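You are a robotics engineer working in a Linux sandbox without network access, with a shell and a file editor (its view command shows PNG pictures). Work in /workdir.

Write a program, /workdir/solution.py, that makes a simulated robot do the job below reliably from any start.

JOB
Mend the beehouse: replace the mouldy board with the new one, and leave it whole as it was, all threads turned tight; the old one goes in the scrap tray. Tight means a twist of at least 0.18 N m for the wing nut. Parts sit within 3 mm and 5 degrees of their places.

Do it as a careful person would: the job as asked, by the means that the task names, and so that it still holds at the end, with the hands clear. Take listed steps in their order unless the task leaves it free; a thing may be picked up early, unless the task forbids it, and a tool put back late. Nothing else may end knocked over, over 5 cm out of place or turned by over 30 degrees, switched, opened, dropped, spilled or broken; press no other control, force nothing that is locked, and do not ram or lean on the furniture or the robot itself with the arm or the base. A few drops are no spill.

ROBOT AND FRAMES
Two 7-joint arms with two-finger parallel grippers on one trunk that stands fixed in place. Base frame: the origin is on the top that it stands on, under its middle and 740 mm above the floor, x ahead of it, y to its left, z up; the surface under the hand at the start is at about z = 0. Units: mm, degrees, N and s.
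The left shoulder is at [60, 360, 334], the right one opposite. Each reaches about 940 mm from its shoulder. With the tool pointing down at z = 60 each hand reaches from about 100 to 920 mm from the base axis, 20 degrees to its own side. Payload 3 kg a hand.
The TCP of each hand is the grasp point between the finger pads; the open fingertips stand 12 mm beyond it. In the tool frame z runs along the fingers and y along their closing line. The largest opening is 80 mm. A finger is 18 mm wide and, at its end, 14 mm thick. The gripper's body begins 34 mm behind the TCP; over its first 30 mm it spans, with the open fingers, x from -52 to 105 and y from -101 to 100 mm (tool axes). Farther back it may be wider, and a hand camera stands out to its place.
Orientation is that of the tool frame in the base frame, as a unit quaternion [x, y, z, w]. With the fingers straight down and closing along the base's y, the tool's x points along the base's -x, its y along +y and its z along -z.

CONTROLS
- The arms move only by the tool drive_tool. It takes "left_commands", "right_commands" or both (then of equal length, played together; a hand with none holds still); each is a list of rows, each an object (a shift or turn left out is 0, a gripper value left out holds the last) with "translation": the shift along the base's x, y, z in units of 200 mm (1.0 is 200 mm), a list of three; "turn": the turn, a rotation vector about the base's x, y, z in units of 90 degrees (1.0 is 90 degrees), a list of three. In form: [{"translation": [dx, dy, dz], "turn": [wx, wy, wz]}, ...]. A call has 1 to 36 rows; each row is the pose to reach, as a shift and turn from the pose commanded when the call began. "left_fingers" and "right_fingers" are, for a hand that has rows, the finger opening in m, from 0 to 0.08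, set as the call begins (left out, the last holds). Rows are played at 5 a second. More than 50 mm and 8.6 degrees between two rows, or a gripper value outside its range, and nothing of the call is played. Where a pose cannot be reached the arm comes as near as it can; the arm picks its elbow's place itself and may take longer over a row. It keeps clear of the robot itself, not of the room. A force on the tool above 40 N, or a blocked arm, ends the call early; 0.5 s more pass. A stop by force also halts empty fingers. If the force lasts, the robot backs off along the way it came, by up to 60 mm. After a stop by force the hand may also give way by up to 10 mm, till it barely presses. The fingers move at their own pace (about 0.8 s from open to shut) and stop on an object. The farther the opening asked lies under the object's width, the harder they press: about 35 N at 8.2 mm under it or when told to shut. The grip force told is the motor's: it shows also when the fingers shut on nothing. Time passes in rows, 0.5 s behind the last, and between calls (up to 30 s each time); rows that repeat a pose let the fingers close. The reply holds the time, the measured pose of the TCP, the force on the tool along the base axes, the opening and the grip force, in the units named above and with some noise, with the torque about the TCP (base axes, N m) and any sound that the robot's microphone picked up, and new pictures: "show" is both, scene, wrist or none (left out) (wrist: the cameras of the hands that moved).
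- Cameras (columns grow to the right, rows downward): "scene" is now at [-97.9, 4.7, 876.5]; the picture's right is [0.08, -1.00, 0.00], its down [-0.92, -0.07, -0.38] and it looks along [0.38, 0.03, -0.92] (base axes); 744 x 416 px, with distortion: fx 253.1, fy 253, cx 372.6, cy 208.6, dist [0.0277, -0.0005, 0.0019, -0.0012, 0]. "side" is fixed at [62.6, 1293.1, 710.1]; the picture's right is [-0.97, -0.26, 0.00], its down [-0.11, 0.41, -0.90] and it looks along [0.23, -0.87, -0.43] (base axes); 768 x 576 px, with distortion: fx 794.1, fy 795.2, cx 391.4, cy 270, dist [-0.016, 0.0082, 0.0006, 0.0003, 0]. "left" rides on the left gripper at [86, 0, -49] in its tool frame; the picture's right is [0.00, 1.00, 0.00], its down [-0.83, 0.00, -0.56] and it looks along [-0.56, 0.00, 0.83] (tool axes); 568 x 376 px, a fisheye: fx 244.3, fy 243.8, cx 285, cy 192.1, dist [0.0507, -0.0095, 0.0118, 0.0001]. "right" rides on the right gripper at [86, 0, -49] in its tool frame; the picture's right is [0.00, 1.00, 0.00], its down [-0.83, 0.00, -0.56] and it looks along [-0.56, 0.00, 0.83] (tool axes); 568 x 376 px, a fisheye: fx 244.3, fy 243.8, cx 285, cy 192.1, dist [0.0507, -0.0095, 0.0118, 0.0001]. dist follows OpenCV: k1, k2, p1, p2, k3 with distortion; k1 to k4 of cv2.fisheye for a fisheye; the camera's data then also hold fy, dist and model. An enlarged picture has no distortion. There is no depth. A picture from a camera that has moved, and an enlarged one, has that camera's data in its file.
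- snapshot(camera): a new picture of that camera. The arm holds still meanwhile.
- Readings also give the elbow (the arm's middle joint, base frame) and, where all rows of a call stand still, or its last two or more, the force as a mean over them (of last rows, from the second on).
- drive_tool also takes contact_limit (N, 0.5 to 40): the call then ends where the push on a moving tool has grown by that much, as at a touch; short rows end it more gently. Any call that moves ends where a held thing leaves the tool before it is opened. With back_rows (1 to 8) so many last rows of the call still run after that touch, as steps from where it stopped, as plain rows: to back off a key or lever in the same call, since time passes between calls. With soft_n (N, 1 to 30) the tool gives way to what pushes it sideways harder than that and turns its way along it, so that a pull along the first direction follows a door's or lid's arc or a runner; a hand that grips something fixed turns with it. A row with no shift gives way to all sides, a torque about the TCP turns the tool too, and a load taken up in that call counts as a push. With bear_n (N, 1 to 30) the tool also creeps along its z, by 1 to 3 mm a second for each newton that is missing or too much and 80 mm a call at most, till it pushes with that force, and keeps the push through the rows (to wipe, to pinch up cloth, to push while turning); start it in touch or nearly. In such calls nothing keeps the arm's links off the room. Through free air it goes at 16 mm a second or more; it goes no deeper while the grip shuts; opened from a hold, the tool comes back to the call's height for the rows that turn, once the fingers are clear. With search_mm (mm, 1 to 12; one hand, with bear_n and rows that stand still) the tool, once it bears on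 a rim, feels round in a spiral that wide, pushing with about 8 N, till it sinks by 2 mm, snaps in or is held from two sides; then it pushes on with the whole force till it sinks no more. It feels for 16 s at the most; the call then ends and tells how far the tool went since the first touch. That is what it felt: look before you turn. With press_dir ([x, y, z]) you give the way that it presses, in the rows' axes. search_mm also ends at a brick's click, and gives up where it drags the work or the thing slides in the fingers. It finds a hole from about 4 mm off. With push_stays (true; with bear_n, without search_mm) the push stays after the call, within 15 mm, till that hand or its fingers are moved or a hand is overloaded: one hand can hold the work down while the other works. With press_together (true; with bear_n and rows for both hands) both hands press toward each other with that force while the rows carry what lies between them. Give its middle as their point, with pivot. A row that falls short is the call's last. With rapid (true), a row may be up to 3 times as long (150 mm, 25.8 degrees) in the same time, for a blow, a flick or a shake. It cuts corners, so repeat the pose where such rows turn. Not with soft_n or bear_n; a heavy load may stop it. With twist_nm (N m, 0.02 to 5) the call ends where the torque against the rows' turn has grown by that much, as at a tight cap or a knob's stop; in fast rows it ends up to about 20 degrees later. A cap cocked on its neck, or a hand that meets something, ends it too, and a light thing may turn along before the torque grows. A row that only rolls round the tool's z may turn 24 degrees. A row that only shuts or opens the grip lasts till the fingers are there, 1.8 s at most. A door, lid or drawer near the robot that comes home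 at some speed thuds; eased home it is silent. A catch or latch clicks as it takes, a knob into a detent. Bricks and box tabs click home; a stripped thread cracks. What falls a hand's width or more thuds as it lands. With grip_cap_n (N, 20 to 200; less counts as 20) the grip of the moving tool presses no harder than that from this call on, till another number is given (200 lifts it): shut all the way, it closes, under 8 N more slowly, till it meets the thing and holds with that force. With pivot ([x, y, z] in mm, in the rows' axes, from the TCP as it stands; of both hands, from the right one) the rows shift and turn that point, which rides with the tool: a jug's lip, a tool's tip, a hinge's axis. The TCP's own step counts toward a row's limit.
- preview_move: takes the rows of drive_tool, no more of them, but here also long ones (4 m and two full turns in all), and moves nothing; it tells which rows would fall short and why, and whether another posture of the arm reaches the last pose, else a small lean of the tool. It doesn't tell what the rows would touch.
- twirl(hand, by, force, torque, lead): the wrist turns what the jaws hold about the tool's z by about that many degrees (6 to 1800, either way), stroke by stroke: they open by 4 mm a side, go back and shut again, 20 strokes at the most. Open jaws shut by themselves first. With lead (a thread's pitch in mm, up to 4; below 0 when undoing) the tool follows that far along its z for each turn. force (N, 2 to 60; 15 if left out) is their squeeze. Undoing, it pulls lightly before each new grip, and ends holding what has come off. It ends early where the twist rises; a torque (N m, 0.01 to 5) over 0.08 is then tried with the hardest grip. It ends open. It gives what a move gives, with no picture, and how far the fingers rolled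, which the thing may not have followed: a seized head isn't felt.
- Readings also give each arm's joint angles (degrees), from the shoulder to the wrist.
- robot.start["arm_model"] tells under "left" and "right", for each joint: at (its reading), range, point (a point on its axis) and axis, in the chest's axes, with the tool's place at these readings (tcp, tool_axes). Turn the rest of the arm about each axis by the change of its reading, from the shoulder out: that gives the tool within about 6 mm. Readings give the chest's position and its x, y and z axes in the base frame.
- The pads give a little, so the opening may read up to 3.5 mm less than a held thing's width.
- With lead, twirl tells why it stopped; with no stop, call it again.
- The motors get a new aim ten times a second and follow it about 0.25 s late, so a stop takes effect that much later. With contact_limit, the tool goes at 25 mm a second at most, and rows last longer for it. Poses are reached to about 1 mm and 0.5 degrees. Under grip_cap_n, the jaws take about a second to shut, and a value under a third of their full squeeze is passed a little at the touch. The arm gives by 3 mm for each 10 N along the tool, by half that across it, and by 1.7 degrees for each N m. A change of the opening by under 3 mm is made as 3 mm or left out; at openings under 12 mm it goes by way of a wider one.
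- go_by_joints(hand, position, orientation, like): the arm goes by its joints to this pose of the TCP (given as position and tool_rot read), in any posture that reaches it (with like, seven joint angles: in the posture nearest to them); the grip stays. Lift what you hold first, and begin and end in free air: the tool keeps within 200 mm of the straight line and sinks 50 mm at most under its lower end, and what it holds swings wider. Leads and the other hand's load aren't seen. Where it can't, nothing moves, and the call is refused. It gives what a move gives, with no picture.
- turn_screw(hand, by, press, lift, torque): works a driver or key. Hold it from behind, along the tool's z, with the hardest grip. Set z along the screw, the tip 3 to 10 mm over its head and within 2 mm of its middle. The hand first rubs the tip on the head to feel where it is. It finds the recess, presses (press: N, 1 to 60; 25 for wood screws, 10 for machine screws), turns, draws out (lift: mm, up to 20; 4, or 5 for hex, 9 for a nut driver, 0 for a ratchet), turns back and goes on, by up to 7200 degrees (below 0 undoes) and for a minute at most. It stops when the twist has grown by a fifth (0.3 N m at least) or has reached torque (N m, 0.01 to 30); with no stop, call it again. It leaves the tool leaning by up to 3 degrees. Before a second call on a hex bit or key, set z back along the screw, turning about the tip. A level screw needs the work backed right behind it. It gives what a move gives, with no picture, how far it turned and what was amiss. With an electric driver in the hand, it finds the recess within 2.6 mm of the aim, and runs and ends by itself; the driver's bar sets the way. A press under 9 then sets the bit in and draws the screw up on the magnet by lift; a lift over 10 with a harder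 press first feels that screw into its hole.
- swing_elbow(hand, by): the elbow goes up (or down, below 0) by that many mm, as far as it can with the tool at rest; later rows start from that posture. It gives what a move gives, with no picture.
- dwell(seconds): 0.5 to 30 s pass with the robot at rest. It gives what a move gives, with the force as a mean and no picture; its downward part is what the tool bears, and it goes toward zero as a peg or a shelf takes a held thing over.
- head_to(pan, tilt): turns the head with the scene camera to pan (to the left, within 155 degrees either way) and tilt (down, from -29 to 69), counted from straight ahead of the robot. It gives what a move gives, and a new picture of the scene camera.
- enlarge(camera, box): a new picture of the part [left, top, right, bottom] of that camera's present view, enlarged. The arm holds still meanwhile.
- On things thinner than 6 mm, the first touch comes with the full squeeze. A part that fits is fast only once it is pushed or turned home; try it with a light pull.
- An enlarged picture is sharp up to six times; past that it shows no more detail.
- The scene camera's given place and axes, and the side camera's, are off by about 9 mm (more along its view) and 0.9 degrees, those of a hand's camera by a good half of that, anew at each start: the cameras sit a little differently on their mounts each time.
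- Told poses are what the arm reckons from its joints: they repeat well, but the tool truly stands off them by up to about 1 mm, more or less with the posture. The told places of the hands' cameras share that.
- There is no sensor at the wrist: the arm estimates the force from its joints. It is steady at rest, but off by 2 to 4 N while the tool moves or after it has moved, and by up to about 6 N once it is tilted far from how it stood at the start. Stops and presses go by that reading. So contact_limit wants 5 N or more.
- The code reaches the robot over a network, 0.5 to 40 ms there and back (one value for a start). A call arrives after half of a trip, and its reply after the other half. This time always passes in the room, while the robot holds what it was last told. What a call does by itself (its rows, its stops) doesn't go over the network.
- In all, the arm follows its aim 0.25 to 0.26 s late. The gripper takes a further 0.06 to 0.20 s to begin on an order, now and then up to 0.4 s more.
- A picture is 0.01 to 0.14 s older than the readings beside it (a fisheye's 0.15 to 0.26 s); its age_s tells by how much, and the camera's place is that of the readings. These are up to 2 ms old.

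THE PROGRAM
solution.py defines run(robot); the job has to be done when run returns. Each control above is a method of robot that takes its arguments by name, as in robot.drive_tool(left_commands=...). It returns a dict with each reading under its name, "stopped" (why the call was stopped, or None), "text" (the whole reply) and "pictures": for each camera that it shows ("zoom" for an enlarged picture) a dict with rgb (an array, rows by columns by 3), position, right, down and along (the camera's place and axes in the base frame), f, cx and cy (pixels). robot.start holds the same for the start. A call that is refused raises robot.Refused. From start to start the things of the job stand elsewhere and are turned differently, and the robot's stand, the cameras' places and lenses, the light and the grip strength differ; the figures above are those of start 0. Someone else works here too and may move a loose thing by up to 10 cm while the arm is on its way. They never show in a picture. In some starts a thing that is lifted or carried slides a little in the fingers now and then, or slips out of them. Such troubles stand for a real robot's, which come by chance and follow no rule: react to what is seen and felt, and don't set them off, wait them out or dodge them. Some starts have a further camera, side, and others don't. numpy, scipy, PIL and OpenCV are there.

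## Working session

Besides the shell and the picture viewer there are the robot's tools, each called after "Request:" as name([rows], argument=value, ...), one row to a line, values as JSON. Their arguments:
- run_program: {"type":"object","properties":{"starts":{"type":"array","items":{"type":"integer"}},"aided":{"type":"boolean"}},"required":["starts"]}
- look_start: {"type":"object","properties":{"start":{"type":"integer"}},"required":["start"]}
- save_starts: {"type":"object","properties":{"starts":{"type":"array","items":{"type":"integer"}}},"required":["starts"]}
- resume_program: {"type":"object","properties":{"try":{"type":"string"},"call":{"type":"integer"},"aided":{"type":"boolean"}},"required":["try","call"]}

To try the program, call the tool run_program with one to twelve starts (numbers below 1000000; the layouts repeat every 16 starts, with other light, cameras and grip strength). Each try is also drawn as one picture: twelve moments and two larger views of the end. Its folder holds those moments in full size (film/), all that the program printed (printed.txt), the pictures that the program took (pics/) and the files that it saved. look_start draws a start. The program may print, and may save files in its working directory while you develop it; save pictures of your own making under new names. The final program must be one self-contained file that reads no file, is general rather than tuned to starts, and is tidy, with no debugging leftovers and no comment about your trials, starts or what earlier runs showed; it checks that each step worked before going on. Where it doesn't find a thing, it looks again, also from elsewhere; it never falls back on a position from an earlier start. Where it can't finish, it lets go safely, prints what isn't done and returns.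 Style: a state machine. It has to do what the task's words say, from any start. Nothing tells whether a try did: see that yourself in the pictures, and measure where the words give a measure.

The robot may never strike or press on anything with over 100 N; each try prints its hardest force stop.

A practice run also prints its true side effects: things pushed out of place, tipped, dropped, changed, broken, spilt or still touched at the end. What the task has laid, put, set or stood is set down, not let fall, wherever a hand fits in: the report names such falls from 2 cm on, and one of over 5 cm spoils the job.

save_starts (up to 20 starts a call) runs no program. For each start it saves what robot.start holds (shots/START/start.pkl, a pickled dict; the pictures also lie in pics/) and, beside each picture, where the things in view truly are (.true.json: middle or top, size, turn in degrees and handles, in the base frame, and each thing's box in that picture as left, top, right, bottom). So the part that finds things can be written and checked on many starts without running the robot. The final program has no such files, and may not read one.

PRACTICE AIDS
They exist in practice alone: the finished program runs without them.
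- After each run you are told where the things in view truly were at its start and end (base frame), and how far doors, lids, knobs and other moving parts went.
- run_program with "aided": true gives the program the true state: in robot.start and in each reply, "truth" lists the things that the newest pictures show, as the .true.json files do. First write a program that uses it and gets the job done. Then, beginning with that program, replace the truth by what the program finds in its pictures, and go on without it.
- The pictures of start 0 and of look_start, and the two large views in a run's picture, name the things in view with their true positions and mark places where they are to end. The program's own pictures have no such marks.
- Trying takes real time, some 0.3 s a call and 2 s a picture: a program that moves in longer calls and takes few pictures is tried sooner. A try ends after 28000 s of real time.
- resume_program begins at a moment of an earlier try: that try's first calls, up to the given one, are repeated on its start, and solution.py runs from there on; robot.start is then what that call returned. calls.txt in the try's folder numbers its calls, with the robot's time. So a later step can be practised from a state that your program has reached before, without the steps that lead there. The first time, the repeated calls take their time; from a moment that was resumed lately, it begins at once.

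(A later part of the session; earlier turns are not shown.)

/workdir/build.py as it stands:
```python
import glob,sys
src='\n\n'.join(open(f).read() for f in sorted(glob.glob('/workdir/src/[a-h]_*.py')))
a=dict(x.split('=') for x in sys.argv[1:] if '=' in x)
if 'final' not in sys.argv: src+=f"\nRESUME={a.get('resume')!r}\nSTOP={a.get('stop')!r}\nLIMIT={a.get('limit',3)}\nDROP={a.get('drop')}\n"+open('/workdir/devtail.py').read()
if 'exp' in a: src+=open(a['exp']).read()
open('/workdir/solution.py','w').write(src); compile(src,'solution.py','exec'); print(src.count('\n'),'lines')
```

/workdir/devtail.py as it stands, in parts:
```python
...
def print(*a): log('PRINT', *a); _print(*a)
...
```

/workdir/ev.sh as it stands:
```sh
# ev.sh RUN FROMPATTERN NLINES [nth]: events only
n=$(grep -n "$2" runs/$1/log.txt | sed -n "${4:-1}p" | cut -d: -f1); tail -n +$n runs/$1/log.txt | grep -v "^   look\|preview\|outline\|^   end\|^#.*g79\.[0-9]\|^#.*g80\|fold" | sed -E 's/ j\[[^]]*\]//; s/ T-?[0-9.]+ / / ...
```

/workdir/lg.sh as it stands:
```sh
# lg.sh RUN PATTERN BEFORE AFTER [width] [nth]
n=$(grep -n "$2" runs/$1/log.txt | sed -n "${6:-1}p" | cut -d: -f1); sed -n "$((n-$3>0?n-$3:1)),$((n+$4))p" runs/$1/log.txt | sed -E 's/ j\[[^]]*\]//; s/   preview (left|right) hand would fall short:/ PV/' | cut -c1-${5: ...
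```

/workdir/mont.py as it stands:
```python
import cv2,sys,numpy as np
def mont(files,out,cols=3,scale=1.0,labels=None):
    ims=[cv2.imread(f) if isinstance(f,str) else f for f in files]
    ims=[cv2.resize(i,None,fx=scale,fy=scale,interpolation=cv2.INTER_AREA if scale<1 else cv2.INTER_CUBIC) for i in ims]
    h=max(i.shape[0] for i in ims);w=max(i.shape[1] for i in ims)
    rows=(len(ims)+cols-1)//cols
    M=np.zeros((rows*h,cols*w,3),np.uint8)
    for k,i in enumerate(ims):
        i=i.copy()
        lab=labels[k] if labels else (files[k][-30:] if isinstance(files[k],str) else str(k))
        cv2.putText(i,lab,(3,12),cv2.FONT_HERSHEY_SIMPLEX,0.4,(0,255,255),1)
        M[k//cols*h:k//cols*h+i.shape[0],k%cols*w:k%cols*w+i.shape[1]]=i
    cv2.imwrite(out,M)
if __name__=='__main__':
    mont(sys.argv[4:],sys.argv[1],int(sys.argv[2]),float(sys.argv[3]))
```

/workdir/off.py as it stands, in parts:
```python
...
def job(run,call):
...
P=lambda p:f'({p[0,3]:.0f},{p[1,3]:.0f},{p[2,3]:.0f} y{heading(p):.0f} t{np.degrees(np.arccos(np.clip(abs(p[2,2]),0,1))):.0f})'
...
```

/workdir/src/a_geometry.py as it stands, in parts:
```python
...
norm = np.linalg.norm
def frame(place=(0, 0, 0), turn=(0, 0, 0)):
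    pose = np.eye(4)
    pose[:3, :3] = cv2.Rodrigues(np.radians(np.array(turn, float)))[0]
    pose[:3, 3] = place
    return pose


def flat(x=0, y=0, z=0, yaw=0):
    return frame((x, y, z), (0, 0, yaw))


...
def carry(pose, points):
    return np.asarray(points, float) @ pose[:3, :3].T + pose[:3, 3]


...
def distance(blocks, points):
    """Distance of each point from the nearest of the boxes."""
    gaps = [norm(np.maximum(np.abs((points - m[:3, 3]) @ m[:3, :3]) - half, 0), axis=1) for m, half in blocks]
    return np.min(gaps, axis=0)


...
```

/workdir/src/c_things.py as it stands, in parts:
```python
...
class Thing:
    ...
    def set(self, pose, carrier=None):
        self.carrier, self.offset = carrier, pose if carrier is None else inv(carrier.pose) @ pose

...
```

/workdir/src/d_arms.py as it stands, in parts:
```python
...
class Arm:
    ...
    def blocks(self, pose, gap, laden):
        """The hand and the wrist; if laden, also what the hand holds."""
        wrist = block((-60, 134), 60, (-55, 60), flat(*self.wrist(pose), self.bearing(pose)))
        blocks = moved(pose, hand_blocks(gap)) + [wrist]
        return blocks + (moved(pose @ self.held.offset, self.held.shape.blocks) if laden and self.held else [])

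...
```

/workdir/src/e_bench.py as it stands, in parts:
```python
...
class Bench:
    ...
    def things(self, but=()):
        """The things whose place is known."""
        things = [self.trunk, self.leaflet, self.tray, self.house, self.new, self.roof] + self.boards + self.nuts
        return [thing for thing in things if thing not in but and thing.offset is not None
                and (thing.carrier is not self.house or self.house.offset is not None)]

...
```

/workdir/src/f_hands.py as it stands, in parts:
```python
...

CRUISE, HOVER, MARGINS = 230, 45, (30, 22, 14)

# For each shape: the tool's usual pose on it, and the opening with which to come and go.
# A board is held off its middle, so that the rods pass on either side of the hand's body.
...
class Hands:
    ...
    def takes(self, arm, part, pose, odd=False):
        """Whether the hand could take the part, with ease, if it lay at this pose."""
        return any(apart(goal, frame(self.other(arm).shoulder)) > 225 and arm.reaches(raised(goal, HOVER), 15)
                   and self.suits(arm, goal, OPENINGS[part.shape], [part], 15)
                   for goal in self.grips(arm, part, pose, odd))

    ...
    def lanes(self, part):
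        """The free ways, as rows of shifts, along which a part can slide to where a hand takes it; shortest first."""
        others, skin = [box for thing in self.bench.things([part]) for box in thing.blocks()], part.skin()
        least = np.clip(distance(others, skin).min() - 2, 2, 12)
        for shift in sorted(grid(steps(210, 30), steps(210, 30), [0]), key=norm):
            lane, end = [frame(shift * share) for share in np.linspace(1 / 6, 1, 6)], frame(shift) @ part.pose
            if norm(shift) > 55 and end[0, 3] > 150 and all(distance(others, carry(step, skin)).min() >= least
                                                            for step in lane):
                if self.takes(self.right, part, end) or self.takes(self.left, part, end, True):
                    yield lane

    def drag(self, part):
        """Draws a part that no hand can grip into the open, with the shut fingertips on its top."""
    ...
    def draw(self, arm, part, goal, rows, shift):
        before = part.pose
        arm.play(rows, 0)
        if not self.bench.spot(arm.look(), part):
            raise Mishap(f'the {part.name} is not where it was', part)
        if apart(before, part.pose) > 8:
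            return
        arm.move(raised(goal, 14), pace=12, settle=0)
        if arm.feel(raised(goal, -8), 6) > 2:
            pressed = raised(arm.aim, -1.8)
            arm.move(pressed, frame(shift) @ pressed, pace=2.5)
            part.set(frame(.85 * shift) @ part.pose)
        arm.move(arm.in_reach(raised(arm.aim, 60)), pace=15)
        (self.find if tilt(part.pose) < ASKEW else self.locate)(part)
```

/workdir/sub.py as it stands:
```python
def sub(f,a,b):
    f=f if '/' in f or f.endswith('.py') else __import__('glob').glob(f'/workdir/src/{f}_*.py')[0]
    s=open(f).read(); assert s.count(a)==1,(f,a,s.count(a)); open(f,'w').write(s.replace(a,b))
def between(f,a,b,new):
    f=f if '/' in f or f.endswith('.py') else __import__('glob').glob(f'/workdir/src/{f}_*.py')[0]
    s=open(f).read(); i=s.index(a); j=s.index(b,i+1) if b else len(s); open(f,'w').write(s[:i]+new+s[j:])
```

View /workdir/v/a.png

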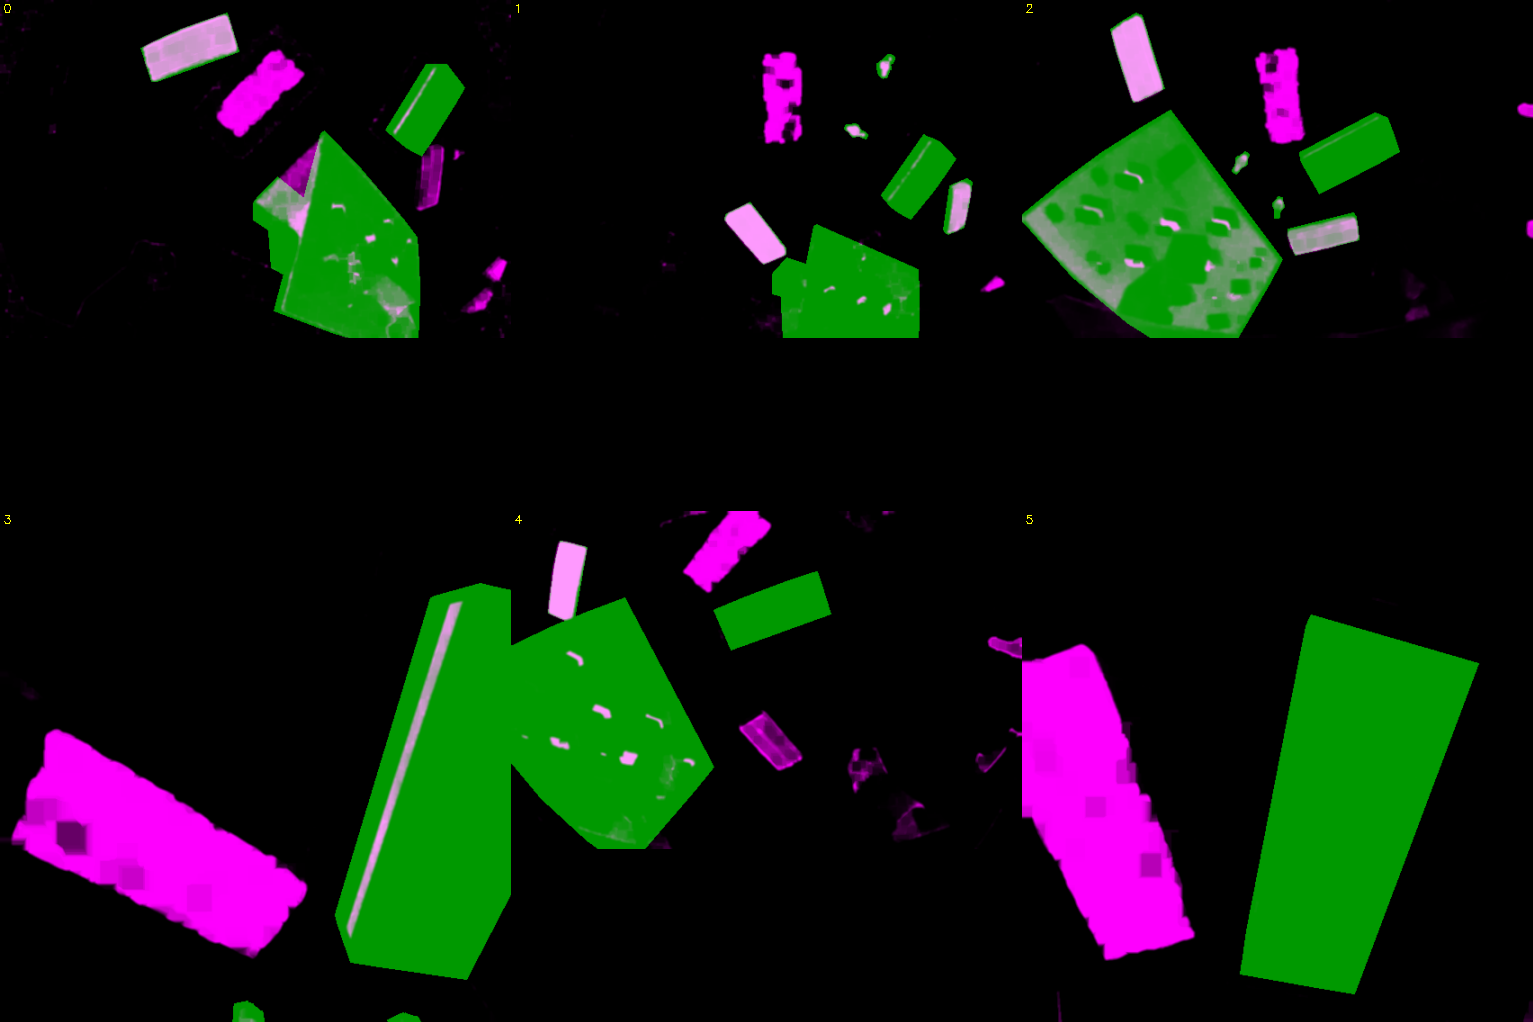

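```bash
cd /workdir && cat > e.py <<'E'
from sub import *
sub('f',"""            lane, end = [frame(shift * share) for share in np.linspace(1 / 6, 1, 6)], frame(shift) @ part.pose
            if norm(shift) > 55 and end[0, 3] > 150 and all(distance(others, carry(step, skin)).min() >= least
                                                            for step in lane):
""","""            lane, end = [frame(shift * share) for share in np.linspace(1 / 6, 1, 6)], frame(TRAIL * shift) @ part.pose
            rooms = (distance(others, carry(step, skin)).min() for step in lane)
            if norm(shift) > 55 and end[0, 3] > 150 and min(rooms) >= least:
""")
sub('f',"part.set(frame(.85 * shift) @ part.pose)","part.set(frame(TRAIL * shift) @ part.pose)")
sub('f',"CRUISE, HOVER, MARGINS = 230, 45, (30, 22, 14)\n","CRUISE, HOVER, MARGINS = 230, 45, (30, 22, 14)\nTRAIL = .85  # the share of the fingertips' way that a dragged part follows\n")
E
python e.py; python t56.py | head -3;  python build.py limit=6 drop=3,.25,.2
```

```text
024_start41 173 right (157,211,28 y122 t0) [60. 30.  0.] 1.9516644477844238
021_start25 172 right (157,211,28 y122 t0) [60. 30.  0.] 1.852292776107788
035_start57 356 right (157,210,28 y122 t0) [60. 30.  0.] 1.8439948558807373
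2023 lines
```

Request:
run_program(starts=[56,57,63,64,65,67], aided=true)

```text
start 56: the program ran to its end; ended at 854 s after 430 calls; force stops 0; side effects: nest mouldy was dropped, not set down; picture: runs/036_start56/film.png
truly, at the start (base frame, mm): blue nest board middle [235.0, 170.0, 30.0], turned -90.0 degrees; white nest board middle [235.0, 170.0, 46.0], turned -90.0 degrees; red nest board middle [235.0, 170.0, 62.0], turned -90.0 degrees; new board middle [409.0, 387.0, 8.0], turned 143.0 degrees; green nest board middle [235.0, 170.0, 94.0], turned -90.0 degrees; orange nest board middle [235.0, 170.0, 110.0], turned -90.0 degrees; nest roof middle [235.0, 170.0, 133.0], turned -90.0 degrees; wing nut middle [190.0, 170.0, 158.0], turned -90.0 degrees; wing nut middle [280.0, 170.0, 158.0], turned -90.0 degrees; mouldy board middle [235.0, 170.0, 78.0], turned -90.0 degrees; scrap tray top [229.0, -183.0, 4.0], turned -113.0 degrees; leaflet middle [555.0, 70.0, 133.0], turned -84.0 degrees
truly, at the end (base frame, mm): blue nest board middle [236.0, 169.0, 30.0], turned -90.0 degrees; white nest board middle [236.0, 169.0, 46.0], turned -90.0 degrees; red nest board middle [236.0, 169.0, 62.0], turned -89.0 degrees; new board middle [375.0, 326.0, 8.0], turned -60.0 degrees; green nest board middle [360.0, 38.0, 8.0], turned 76.0 degrees; orange nest board middle [541.0, -335.0, 8.0], turned -120.0 degrees; nest roof middle [405.0, -260.0, 15.0], turned -30.0 degrees; wing nut middle [250.0, -25.0, 10.0], turned 176.0 degrees; wing nut middle [314.0, -65.0, 10.0], turned -13.0 degrees; mouldy board middle [280.0, 106.0, 29.0], turned -90.0 degrees; scrap tray top [229.0, -183.0, 4.0], turned -113.0 degrees
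DROP near wing nut [397.8 74.7 213.1 -171.9]
Mishap: dropped on purpose
Mishap: the right hand was stopped in row 11 (right hand): the held thing left the tool; the commanded pose is now the measured one
DROP board 4 [257.8 116.6 215.1 23.8]
Mishap: dropped on purpose
Mishap: the board 4 is not where it was
Mishap: the board 4 is not where it was
Mishap: the board 4 is not where it was
Mishap: the board 4 is not where it was
Mishap: there is no place for the board 4
Mishap: there is no place for the board 4
Not done: the roof is not in its place; the board 6 is not in its place; the board 5 is not in its place; the new board is not in its place; the near wing nut is not known to be tight; the far wing nut is not known to be tight; the mouldy board is not in the tray

start 57: the program ran to its end; ended at 870 s after 554 calls; force stops 0; side effects: none; picture: runs/036_start57/film.png
truly, at the start (base frame, mm): blue nest board middle [235.0, 70.0, 30.0], turned -90.0 degrees; white nest board middle [235.0, 70.0, 46.0], turned -90.0 degrees; red nest board middle [235.0, 70.0, 62.0], turned -90.0 degrees; new board middle [104.0, 195.0, 8.0], turned 92.0 degrees; green nest board middle [235.0, 70.0, 94.0], turned -90.0 degrees; orange nest board middle [235.0, 70.0, 110.0], turned -90.0 degrees; nest roof middle [235.0, 70.0, 133.0], turned -90.0 degrees; wing nut middle [190.0, 70.0, 158.0], turned -90.0 degrees; wing nut middle [280.0, 70.0, 158.0], turned -90.0 degrees; mouldy board middle [235.0, 70.0, 78.0], turned -90.0 degrees; scrap tray top [383.0, -301.0, 4.0], turned -52.0 degrees; leaflet middle [528.0, 94.0, 133.0], turned -74.0 degrees; scrap tray middle [383.0, -301.0, 14.0], turned -52.0 degrees
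truly, at the end (base frame, mm): blue nest board middle [236.0, 69.0, 30.0], turned -90.0 degrees; white nest board middle [236.0, 69.0, 46.0], turned -90.0 degrees; red nest board middle [236.0, 69.0, 62.0], turned -90.0 degrees; new board middle [104.0, 195.0, 8.0], turned 92.0 degrees; green nest board middle [586.0, -335.0, 8.0], turned -121.0 degrees; orange nest board middle [393.0, -106.0, 8.0], turned 150.0 degrees; nest roof middle [270.0, -110.0, 15.0], turned 0.0 degrees; wing nut middle [541.0, -230.0, 10.0], turned 73.0 degrees; wing nut middle [612.0, -212.0, 10.0], turned -180.0 degrees; mouldy board middle [386.0, -299.0, 12.0], turned -52.0 degrees; scrap tray top [383.0, -301.0, 4.0], turned -52.0 degrees
DROP near wing nut [472.9 -140.6 222.6 105.2]
Mishap: dropped on purpose
DROP far wing nut [611.7 -212.3 214.7 -157.5]
Mishap: dropped on purpose
Mishap: the far wing nut is not where it was
DROP board 6 [234.9 69.1 168.1 -0.1]
Mishap: dropped on purpose
Mishap: the board 6 is not to be found
Mishap: the right hand was stopped in row 4 (right hand): the held thing left the tool; the commanded pose is now the measured one
Mishap: the board 6 has slipped
Mishap: no hand can get at the new board
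Mishap: no hand can get at the new board
Mishap: no hand can get at the new board
Not done: the roof is not in its place; the board 6 is not in its place; the board 5 is not in its place; the new board is not in its place; the near wing nut is not known to be tight; the far wing nut is not known to be tight

start 63: the program ran to its end; ended at 1030 s after 682 calls; force stops 0; side effects: nest mouldy was dropped, not set down; picture: runs/036_start63/film.png
truly, at the start (base frame, mm): blue nest board middle [285.0, 120.0, 30.0], turned -90.0 degrees; white nest board middle [285.0, 120.0, 46.0], turned -90.0 degrees; red nest board middle [285.0, 120.0, 62.0], turned -90.0 degrees; new board middle [299.0, 446.0, 8.0], turned 1.0 degrees; green nest board middle [285.0, 120.0, 94.0], turned -90.0 degrees; orange nest board middle [285.0, 120.0, 110.0], turned -90.0 degrees; nest roof middle [285.0, 120.0, 133.0], turned -90.0 degrees; wing nut middle [240.0, 120.0, 158.0], turned -90.0 degrees; wing nut middle [330.0, 120.0, 158.0], turned -90.0 degrees; mouldy board middle [285.0, 120.0, 78.0], turned -90.0 degrees; scrap tray top [437.0, -149.0, 4.0], turned -104.0 degrees; leaflet middle [571.0, 181.0, 133.0], turned -101.0 degrees; scrap tray middle [437.0, -149.0, 14.0], turned -104.0 degrees
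truly, at the end (base frame, mm): blue nest board middle [284.0, 120.0, 30.0], turned -90.0 degrees; white nest board middle [284.0, 120.0, 45.0], turned -90.0 degrees; red nest board middle [284.0, 120.0, 61.0], turned -90.0 degrees; new board middle [285.0, 120.0, 77.0], turned -90.0 degrees; green nest board middle [285.0, 120.0, 93.0], turned -90.0 degrees; orange nest board middle [286.0, 120.0, 109.0], turned -90.0 degrees; nest roof middle [285.0, 120.0, 132.0], turned -90.0 degrees; wing nut middle [240.0, 120.0, 157.0], turned 37.0 degrees; wing nut middle [330.0, 119.0, 157.0], turned -65.0 degrees; mouldy board middle [435.0, -148.0, 12.0], turned -104.0 degrees; scrap tray top [437.0, -149.0, 4.0], turned -104.0 degrees
DROP board 4 [434.7 -148.8 132.3 -14.0]
Mishap: dropped on purpose
DROP board 5 [615.6 -335.1 173.9 29.7]
Mishap: dropped on purpose
DROP roof [271.8 -43.3 199.0 82.7]
Mishap: dropped on purpose
The near wing nut bears 0.71 N m.
The far wing nut bears 0.40 N m.
Done.

start 64: the program ran to its end; ended at 1035 s after 709 calls; force stops 0; side effects: none; picture: runs/036_start64/film.png
truly, at the start (base frame, mm): blue nest board middle [285.0, 170.0, 30.0], turned -90.0 degrees; white nest board middle [285.0, 170.0, 46.0], turned -90.0 degrees; red nest board middle [285.0, 170.0, 62.0], turned -90.0 degrees; new board middle [267.0, 373.0, 8.0], turned -178.0 degrees; green nest board middle [285.0, 170.0, 94.0], turned -90.0 degrees; orange nest board middle [285.0, 170.0, 110.0], turned -90.0 degrees; nest roof middle [285.0, 170.0, 133.0], turned -90.0 degrees; wing nut middle [240.0, 170.0, 158.0], turned -90.0 degrees; wing nut middle [330.0, 170.0, 158.0], turned -90.0 degrees; mouldy board middle [285.0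, 170.0, 78.0], turned -90.0 degrees; scrap tray top [208.0, -84.0, 4.0], turned -75.0 degrees; leaflet middle [600.0, 98.0, 133.0], turned -88.0 degrees
truly, at the end (base frame, mm): blue nest board middle [284.0, 169.0, 30.0], turned -90.0 degrees; white nest board middle [284.0, 170.0, 45.0], turned -90.0 degrees; red nest board middle [284.0, 170.0, 61.0], turned -90.0 degrees; new board middle [285.0, 170.0, 77.0], turned -90.0 degrees; green nest board middle [285.0, 170.0, 93.0], turned -90.0 degrees; orange nest board middle [285.0, 170.0, 109.0], turned -90.0 degrees; nest roof middle [285.0, 170.0, 132.0], turned -90.0 degrees; wing nut middle [239.0, 169.0, 157.0], turned 25.0 degrees; wing nut middle [329.0, 170.0, 157.0], turned -72.0 degrees; mouldy board middle [206.0, -84.0, 12.0], turned 107.0 degrees; scrap tray top [208.0, -84.0, 4.0], turned -74.0 degrees
DROP far wing nut [529.0 -181.9 220.3 46.2]
Mishap: dropped on purpose
DROP roof [383.8 -136.6 204.1 26.0]
Mishap: dropped on purpose
DROP board 4 [283.7 169.8 137.3 -0.3]
Mishap: dropped on purpose
The near wing nut bears 0.61 N m.
The far wing nut bears 0.46 N m.
Done.

start 65: the program ran to its end; ended at 703 s after 362 calls; force stops 0; side effects: nest mouldy was dropped, not set down; picture: runs/036_start65/film.png
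truly, at the start (base frame, mm): blue nest board middle [235.0, 170.0, 30.0], turned -90.0 degrees; white nest board middle [235.0, 170.0, 46.0], turned -90.0 degrees; red nest board middle [235.0, 170.0, 62.0], turned -90.0 degrees; new board middle [359.0, 345.0, 8.0], turned 76.0 degrees; green nest board middle [235.0, 170.0, 94.0], turned -90.0 degrees; orange nest board middle [235.0, 170.0, 110.0], turned -90.0 degrees; nest roof middle [235.0, 170.0, 133.0], turned -90.0 degrees; wing nut middle [190.0, 170.0, 158.0], turned -90.0 degrees; wing nut middle [280.0, 170.0, 158.0], turned -90.0 degrees; mouldy board middle [235.0, 170.0, 78.0], turned -90.0 degrees; scrap tray top [295.0, -125.0, 4.0], turned -122.0 degrees; leaflet middle [583.0, 154.0, 133.0], turned -90.0 degrees
truly, at the end (base frame, mm): blue nest board middle [234.0, 169.0, 30.0], turned -90.0 degrees; white nest board middle [234.0, 169.0, 46.0], turned -90.0 degrees; red nest board middle [234.0, 169.0, 62.0], turned -90.0 degrees; new board middle [359.0, 345.0, 8.0], turned 76.0 degrees; green nest board middle [496.0, -170.0, 8.0], turned 15.0 degrees; orange nest board middle [330.0, 26.0, 8.0], turned 60.0 degrees; nest roof middle [375.0, -304.0, 15.0], turned -60.0 degrees; wing nut middle [419.0, 101.0, 10.0], turned -156.0 degrees; wing nut middle [405.0, 221.0, 10.0], turned 44.0 degrees; mouldy board middle [289.0, 32.0, 29.0], turned -23.0 degrees; scrap tray top [295.0, -125.0, 4.0], turned -122.0 degrees
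DROP board 4 [289.3 32.0 233.2 66.8]
Mishap: dropped on purpose
Mishap: the board 4 is not where it was
Mishap: the board 4 is not where it was
Mishap: the board 4 is not where it was
Mishap: the board 4 is not where it was
Mishap: the board 4 is not where it was
Mishap: the board 4 is not where it was
Mishap: the board 4 is not where it was
Not done: the roof is not in its place; the board 6 is not in its place; the board 5 is not in its place; the new board is not in its place; the near wing nut is not known to be tight; the far wing nut is not known to be tight; the mouldy board is not in the tray

start 67: the program ran to its end; ended at 1068 s after 755 calls; force stops 0; side effects: nest roof was dropped, not set down; nest mouldy was dropped, not set down; nest yellow was dropped, not set down; picture: runs/036_start67/film.png
truly, at the start (base frame, mm): blue nest board middle [285.0, 120.0, 30.0], turned -90.0 degrees; white nest board middle [285.0, 120.0, 46.0], turned -90.0 degrees; red nest board middle [285.0, 120.0, 62.0], turned -90.0 degrees; new board middle [279.0, 360.0, 8.0], turned 136.0 degrees; green nest board middle [285.0, 120.0, 94.0], turned -90.0 degrees; orange nest board middle [285.0, 120.0, 110.0], turned -90.0 degrees; nest roof middle [285.0, 120.0, 133.0], turned -90.0 degrees; wing nut middle [240.0, 120.0, 158.0], turned -90.0 degrees; wing nut middle [330.0, 120.0, 158.0], turned -90.0 degrees; mouldy board middle [285.0, 120.0, 78.0], turned -90.0 degrees; scrap tray top [278.0, -190.0, 4.0], turned -58.0 degrees; leaflet middle [604.0, 224.0, 133.0], turned -91.0 degrees
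truly, at the end (base frame, mm): blue nest board middle [285.0, 120.0, 30.0], turned -90.0 degrees; white nest board middle [285.0, 120.0, 45.0], turned -90.0 degrees; red nest board middle [285.0, 119.0, 61.0], turned -90.0 degrees; new board middle [285.0, 119.0, 77.0], turned -90.0 degrees; green nest board middle [286.0, 120.0, 93.0], turned -90.0 degrees; orange nest board middle [285.0, 120.0, 109.0], turned -90.0 degrees; nest roof middle [285.0, 120.0, 132.0], turned -90.0 degrees; wing nut middle [240.0, 120.0, 157.0], turned 20.0 degrees; wing nut middle [330.0, 119.0, 157.0], turned -55.0 degrees; mouldy board middle [279.0, -189.0, 12.0], turned -57.0 degrees; scrap tray top [278.0, -190.0, 4.0], turned -58.0 degrees
DROP roof [416.4 -41.8 199.4 112.8]
Mishap: dropped on purpose
DROP board 4 [287.0 119.9 185.6 0.1]
Mishap: dropped on purpose
DROP new board [281.3 299.4 217.6 179.7]
Mishap: dropped on purpose
Mishap: the right hand was stopped in row 8 (right hand): the held thing left the tool; the commanded pose is now the measured one
The near wing nut bears 0.64 N m.
The far wing nut bears 0.56 N m.
Done.
```

```bash
cd /workdir; ./ev.sh 036_start65 "DROP" 30; echo ---56;  ./ev.sh 036_start56 "DROP board" 140 | grep -v "^#\|seek\|patches\|> clear\|> trace\|== \|> locate\|> relay"; echo ---57; ./lg.sh 036_start57 "> drag" 0 10 200;  ./ev.sh 036_start57 "DROP board" 40 | grep -v "^#"
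```

```text
DROP board 4 [289.3 32.0 233.2 66.8]
#168 330.8 r n2 [284.4 21.3 259.8] 67 F[-2 -0 -1] g0.0 
PRINT Mishap: dropped on purpose
== recover at call 168
> clear right
> trace board 4
> locate board 4
 patches [291.7 36.5]
 track board 4 True 0.59 [290.6 32.2 24.4 65.7] err[1.6 0.2 3.4 -1.3] tilt6
 PIN board 4 True [290.6 32.2 24.4 65.7] tilt0 err[1.6 0.2 3.4 -1.3] tilt6
> relay board 4
 mount [ 0.4 -1. 1.7] 0.98
> seize left board 4 
#194 367.6 l n17 [295.5 44.3 82.6] -114 F[-0 0 -0] g69.0 
 track board 4 False 0.49 [290.6 32.2 24.4 65.7] err[1.6 0.2 3.4 -1.3] tilt6
 seek [288.0 31.0 0.0 65.0] 0.73
 track board 4 False 0.49 [288.0 31.0 0.0 65.0] err[-1.0 -1.0 -21.0 -2.0] tilt6
PRINT Mishap: the board 4 is not where it was
== recover at call 195
> clear left
> trace board 4
> locate board 4
 patches [291.4 36.3]
 track board 4 False 0.54 [289.4 31.7 24.6 67.2] err[0.4 -0.3 3.6 0.2] tilt6
 PIN board 4 True [289.4 31.7 24.6 67.2] tilt0 err[0.4 -0.3 3.6 0.2] tilt6
> relay board 4
> seize left board 4 
#221 419.4 l n29 [282.6 18.6 83.1] -113 F[-1 2 0] g69.0 
 track board 4 False 0.45 [289.4 31.7 24.6 67.2] err[0.4 -0.3 3.6 0.2] tilt6
 seek [294.0 37.0 0.0 70.0] 0.67
---56
DROP board 4 [257.8 116.6 215.1 23.8]
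PRINT Mishap: dropped on purpose
 track board 4 True 0.60,0.67 [280.2 105.3 22.2 -0.3] err[0.2 -1.7 1.2 -0.3] tilt10
 PIN board 4 True [280.2 105.3 22.2 -0.3] tilt0 err[0.2 -1.7 1.2 -0.3] tilt10
> seize left board 4 
 track board 4 False 0.44 [280.2 105.3 22.2 -0.3] err[0.2 -1.7 1.2 -0.3] tilt10
 track board 4 False 0.38 [294.0 109.0 0.0 5.0] err[14.0 2.0 -21.0 5.0] tilt10
PRINT Mishap: the board 4 is not where it was
 track board 4 True 0.70 [280.0 105.1 22.1 -0.2] err[0.0 -1.9 1.1 -0.2] tilt10
 PIN board 4 True [280.0 105.1 22.1 -0.2] tilt0 err[0.0 -1.9 1.1 -0.2] tilt10
> seize left board 4 
 track board 4 False 0.43 [280.0 105.1 22.1 -0.2] err[0.0 -1.9 1.1 -0.2] tilt10
 track board 4 False 0.37 [294.0 109.0 0.0 5.0] err[14.0 2.0 -21.0 5.0] tilt10
PRINT Mishap: the board 4 is not where it was
 track board 4 True 0.70 [280.2 105.4 22.0 -0.2] err[0.2 -1.6 1.0 -0.2] tilt10
 PIN board 4 True [280.2 105.4 22.0 -0.2] tilt0 err[0.2 -1.6 1.0 -0.2] tilt10
> seize left board 4 
 track board 4 False 0.55 [280.2 105.4 22.0 -0.2] err[0.2 -1.6 1.0 -0.2] tilt10
 track board 4 False 0.36 [276.0 109.0 0.0 5.0] err[-4.0 2.0 -21.0 5.0] tilt10
PRINT Mishap: the board 4 is not where it was
 track board 4 True 0.71 [280.2 105.4 22.2 -0.2] err[0.2 -1.6 1.2 -0.2] tilt10
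 PIN board 4 True [280.2 105.4 22.2 -0.2] tilt0 err[0.2 -1.6 1.2 -0.2] tilt10
> seize left board 4 
 track board 4 False 0.52 [280.2 105.4 22.2 -0.2] err[0.2 -1.6 1.2 -0.2] tilt10
 track board 4 False 0.44,0.39 [234.0 109.0 0.0 -0.0] err[-46.0 2.0 -21.0 0.0] tilt10
PRINT Mishap: the board 4 is not where it was
 track board 4 True [281.3 107.4 20.1 1.1] err[1.1 -0.8 -1.0 1.1] tilt10
 PIN board 4 True [281.3 107.4 20.1 1.1] tilt9 err[1.1 -0.8 -1.0 1.1] tilt10
> seize left board 4 
 track board 4 True [281.0 107.4 20.1 0.8] err[0.8 -0.8 -1.0 0.8] tilt10
 fit [0.2 0.4 0.3] [ 0.1 0.3 -0.4] 0.62
 hold board 4 [61.8 0.4 22.1] err[0.4 -0.4 -0.8 0.4] tilt10
> bring left 
PRINT Mishap: there is no place for the board 4
 fit [-0.6 0.6 1.1] [ 0.4 1. -0.5] 0.69
 hold board 4 [62.4 0.9 21. ] err[0.6 -0.1 0.8 -0.1] tilt11
> bring left 
PRINT Mishap: there is no place for the board 4
 fit [-0. 0.1 -0. ] [ 0.3 -0. -0.1] 0.82
 hold board 4 [62.4 1. 21. ] err[0.4 -0.1 0.7 -0.2] tilt11
> bring left 
PRINT Not done: the roof is not in its place; the board 6 is not in its place; the board 5 is not in its place; the
---57
> drag new board
PRINT Mishap: no hand can get at the new board
== recover at call 496
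> clear right
#498 790.9 r n6 [224.1 13.6 230.2] -0 F[0 -2 -0] T0.03 g80.1  
> trace new board
> locate new board
 PV row 9, 10, 11 (row 9: the arm would meet the other arm; short by 3.0 mm and 1.0 degrees; no clear posture reaches the last pose from here)
 PV row 9, 10, 11 (row 9: the arm would meet the other arm; short by 3.0 mm and 1.0 degrees; no clear posture reaches the last pose from here)
 PV row 11, 12 (row 11: the arm would meet the other arm; short by 21.0 mm and 4.0 degrees; no clear posture reaches the last pose from here)
 PV row 12, 13 (row 12: the arm would meet the other arm; short by 25.0 mm and 8.0 degrees; no clear posture reaches the last pose from here)
DROP board 6 [234.9 69.1 168.1 -0.1]
PRINT Mishap: dropped on purpose
== recover at call 280
> clear right
> trace board 6
 track beehouse True 0.81 [235.5 69.0 0.0 0.0] err[-0.5 -0.0 -70.0 0.0] tilt0
 fit [-2.5 -0.3 1.8] [-0.1 -0.6 -0.1] 0.81
 track board 6 False 0.24,0.23 [235.1 69.3 161.0 -0.1] err[0.1 0.3 59.0 -0.1] tilt0
> locate board 6
 patches
 patches
 patches [240.3 96.6] [228. -93.3]
 PIN board 6 False [235.1 69.3 161.0 -0.1] tilt0 err[0.1 0.3 59.0 -0.1] tilt0
 PIN board 6 False [235.1 69.3 161.0 -0.1] tilt0 err[0.1 0.3 59.0 -0.1] tilt0
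 patches [ 237.5 -141.7]
 PIN board 6 False [235.1 69.3 161.0 -0.1] tilt0 err[0.1 0.3 59.0 -0.1] tilt0
 patches
 patches [311.2 39.8] [277.8 -7.8] [298.4 -67.8] [ 244.7 -144.3]
 PIN board 6 False [235.1 69.3 161.0 -0.1] tilt0 err[0.1 0.3 59.0 -0.1] tilt0
 PIN board 6 False [235.1 69.3 161.0 -0.1] tilt0 err[0.1 0.3 59.0 -0.1] tilt0
 PIN board 6 False [235.1 69.3 161.0 -0.1] tilt0 err[0.1 0.3 59.0 -0.1] tilt0
 patches [ 241.4 -136.2]
 patches
 patches
PRINT Mishap: the board 6 is not to be found
== recover at call 393
> clear left
> trace board 6
 track beehouse True 0.81 [235.1 68.8 0.0 0.1] err[-0.9 -0.2 -70.0 0.1] tilt0
 fit [-0.3 0.1 1. ] [ 0. -0. 0.] 0.89
== unstack at call 400
> seize right board 6 
 track beehouse True 0.76 [235.3 68.9 0.0 -0.0] err[-0.7 -0.1 -70.0 -0.0] tilt0
```

```bash
cd /workdir && cat > t57.py <<'E'
from off import *
J,b,h=job('036_start57',496)
part=b.new; print(P(part.pose),h.working.side,len(h.troubled),[(t.name,P(t.pose)) for t in b.things()])
L=list(islice(h.lanes(part),8)); print([l[-1][:2,3].tolist() for l in L])
_p=h.plan
def plan(arm,goals,*a):
    r=_p(arm,goals,*a); print(arm.side,P(goals[0]),bool(r[1])); return r
h.plan=plan; h.use=lambda a:None; h.draw=lambda arm,part,goal,rows,shift:print('draw',arm.side,P(goal),shift)
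try: h.drag(part)
except Mishap as m: print(m)
others, skin = [box for thing in b.things([part]) for box in thing.blocks()], part.skin()
print(distance(others,skin).min())
for s in ((60,30),(90,30),(90,60),(120,30)):
    end=flat(*(np.array(s)*.85))@part.pose
    print(s,[round(distance(others,carry(flat(*(np.array(s)*k)),skin)).min(),1) for k in np.linspace(1/6,1,6)],h.takes(h.right,part,end),h.takes(h.left,part,end,True))
E
python t57.py
```

```text
(105,194,0 y3 t0) right 6 [('robot', '(0,0,0 y-0 t0)'), ('leaflet', '(527,90,0 y15 t0)'), ('scrap tray', '(385,-300,0 y39 t0)'), ('beehouse', '(235,68,0 y0 t0)'), ('new board', '(105,194,0 y3 t0)'), ('roof', '(270,-109,0 y90 t0)'), ('board 1', '(235,68,22 y0 t0)'), ('board 2', '(235,68,38 y0 t0)'), ('board 3', '(235,68,54 y0 t0)'), ('board 4', '(385,-300,4 y38 t0)'), ('board 5', '(585,-336,0 y-30 t0)'), ('board 6', '(392,-106,0 y-120 t0)'), ('near wing nut', '(540,-230,0 y-107 t0)'), ('far wing nut', '(79,196,8 y118 t36)')]
[]
no hand can get at the new board
0.0
(60, 30) [np.float64(0.0), np.float64(0.0), np.float64(0.0), np.float64(0.0), np.float64(0.0), np.float64(4.1)] False True
(90, 30) [np.float64(0.0), np.float64(0.7), np.float64(0.0), np.float64(0.0), np.float64(13.1), np.float64(24.7)] False True
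(90, 60) [np.float64(1.2), np.float64(0.0), np.float64(0.0), np.float64(4.7), np.float64(4.5), np.float64(3.1)] False True
(120, 30) [np.float64(0.0), np.float64(0.0), np.float64(0.0), np.float64(16.3), np.float64(32.3), np.float64(41.2)] False True
```

```bash
cd /workdir && ls && wc -l src/*.py && cat build.py
```

```text
__pycache__
build.py
cal.pkl
cols.pkl
cols2.pkl
core.py
dev.py
devtail.py
e.py
e1.py
ev.sh
exp1.py
fing.pkl
lg.sh
mont.py
mounts.pkl
nl.sh
off.py
pics
plt.py
runs
shots
solution.py
src
src_bak_025
start0
sub.py
sumry.py
surv.pkl
t1.py
t10.py
t11.py
t12.py
t13.py
t14.py
t15.py
t16.py
t17.py
t18.py
t19.py
t2.py
t20.py
t21.py
t22.py
t23.py
t23.txt
t24.py
t25.py
t26.py
t27.py
t28.py
t29.py
t3.py
t30.py
t31.py
t32.py
t33.py
t34.py
t35.py
t36.py
t37.py
t38.py
t4.py
t40.py
t41.py
t42.py
t43.py
t44.py
t45.py
t46.py
t47.py
t48.py
t49.py
t5.py
t50.py
t51.py
t52.py
t53.py
t54.py
t55.py
t56.py
t57.py
t6.py
t7.py
t8.py
t9.py
tq.py
v
vis.py
x.py
x1.py
x2.py
x2_solution.py
x3.py
x5.py
x6.py
  159 src/a_geometry.py
  158 src/b_vision.py
  290 src/c_things.py
  147 src/d_arms.py
  271 src/e_bench.py
  569 src/f_hands.py
   96 src/g_nuts.py
  176 src/h_job.py
 1866 total
import glob,sys
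src='\n\n'.join(open(f).read() for f in sorted(glob.glob('/workdir/src/[a-h]_*.py')))
a=dict(x.split('=') for x in sys.argv[1:] if '=' in x)
if 'final' not in sys.argv: src+=f"\nRESUME={a.get('resume')!r}\nSTOP={a.get('stop')!r}\nLIMIT={a.get('limit',3)}\nDROP={a.get('drop')}\n"+open('/workdir/devtail.py').read()
if 'exp' in a: src+=open(a['exp']).read()
open('/workdir/solution.py','w').write(src); compile(src,'solution.py','exec'); print(src.count('\n'),'lines')
```

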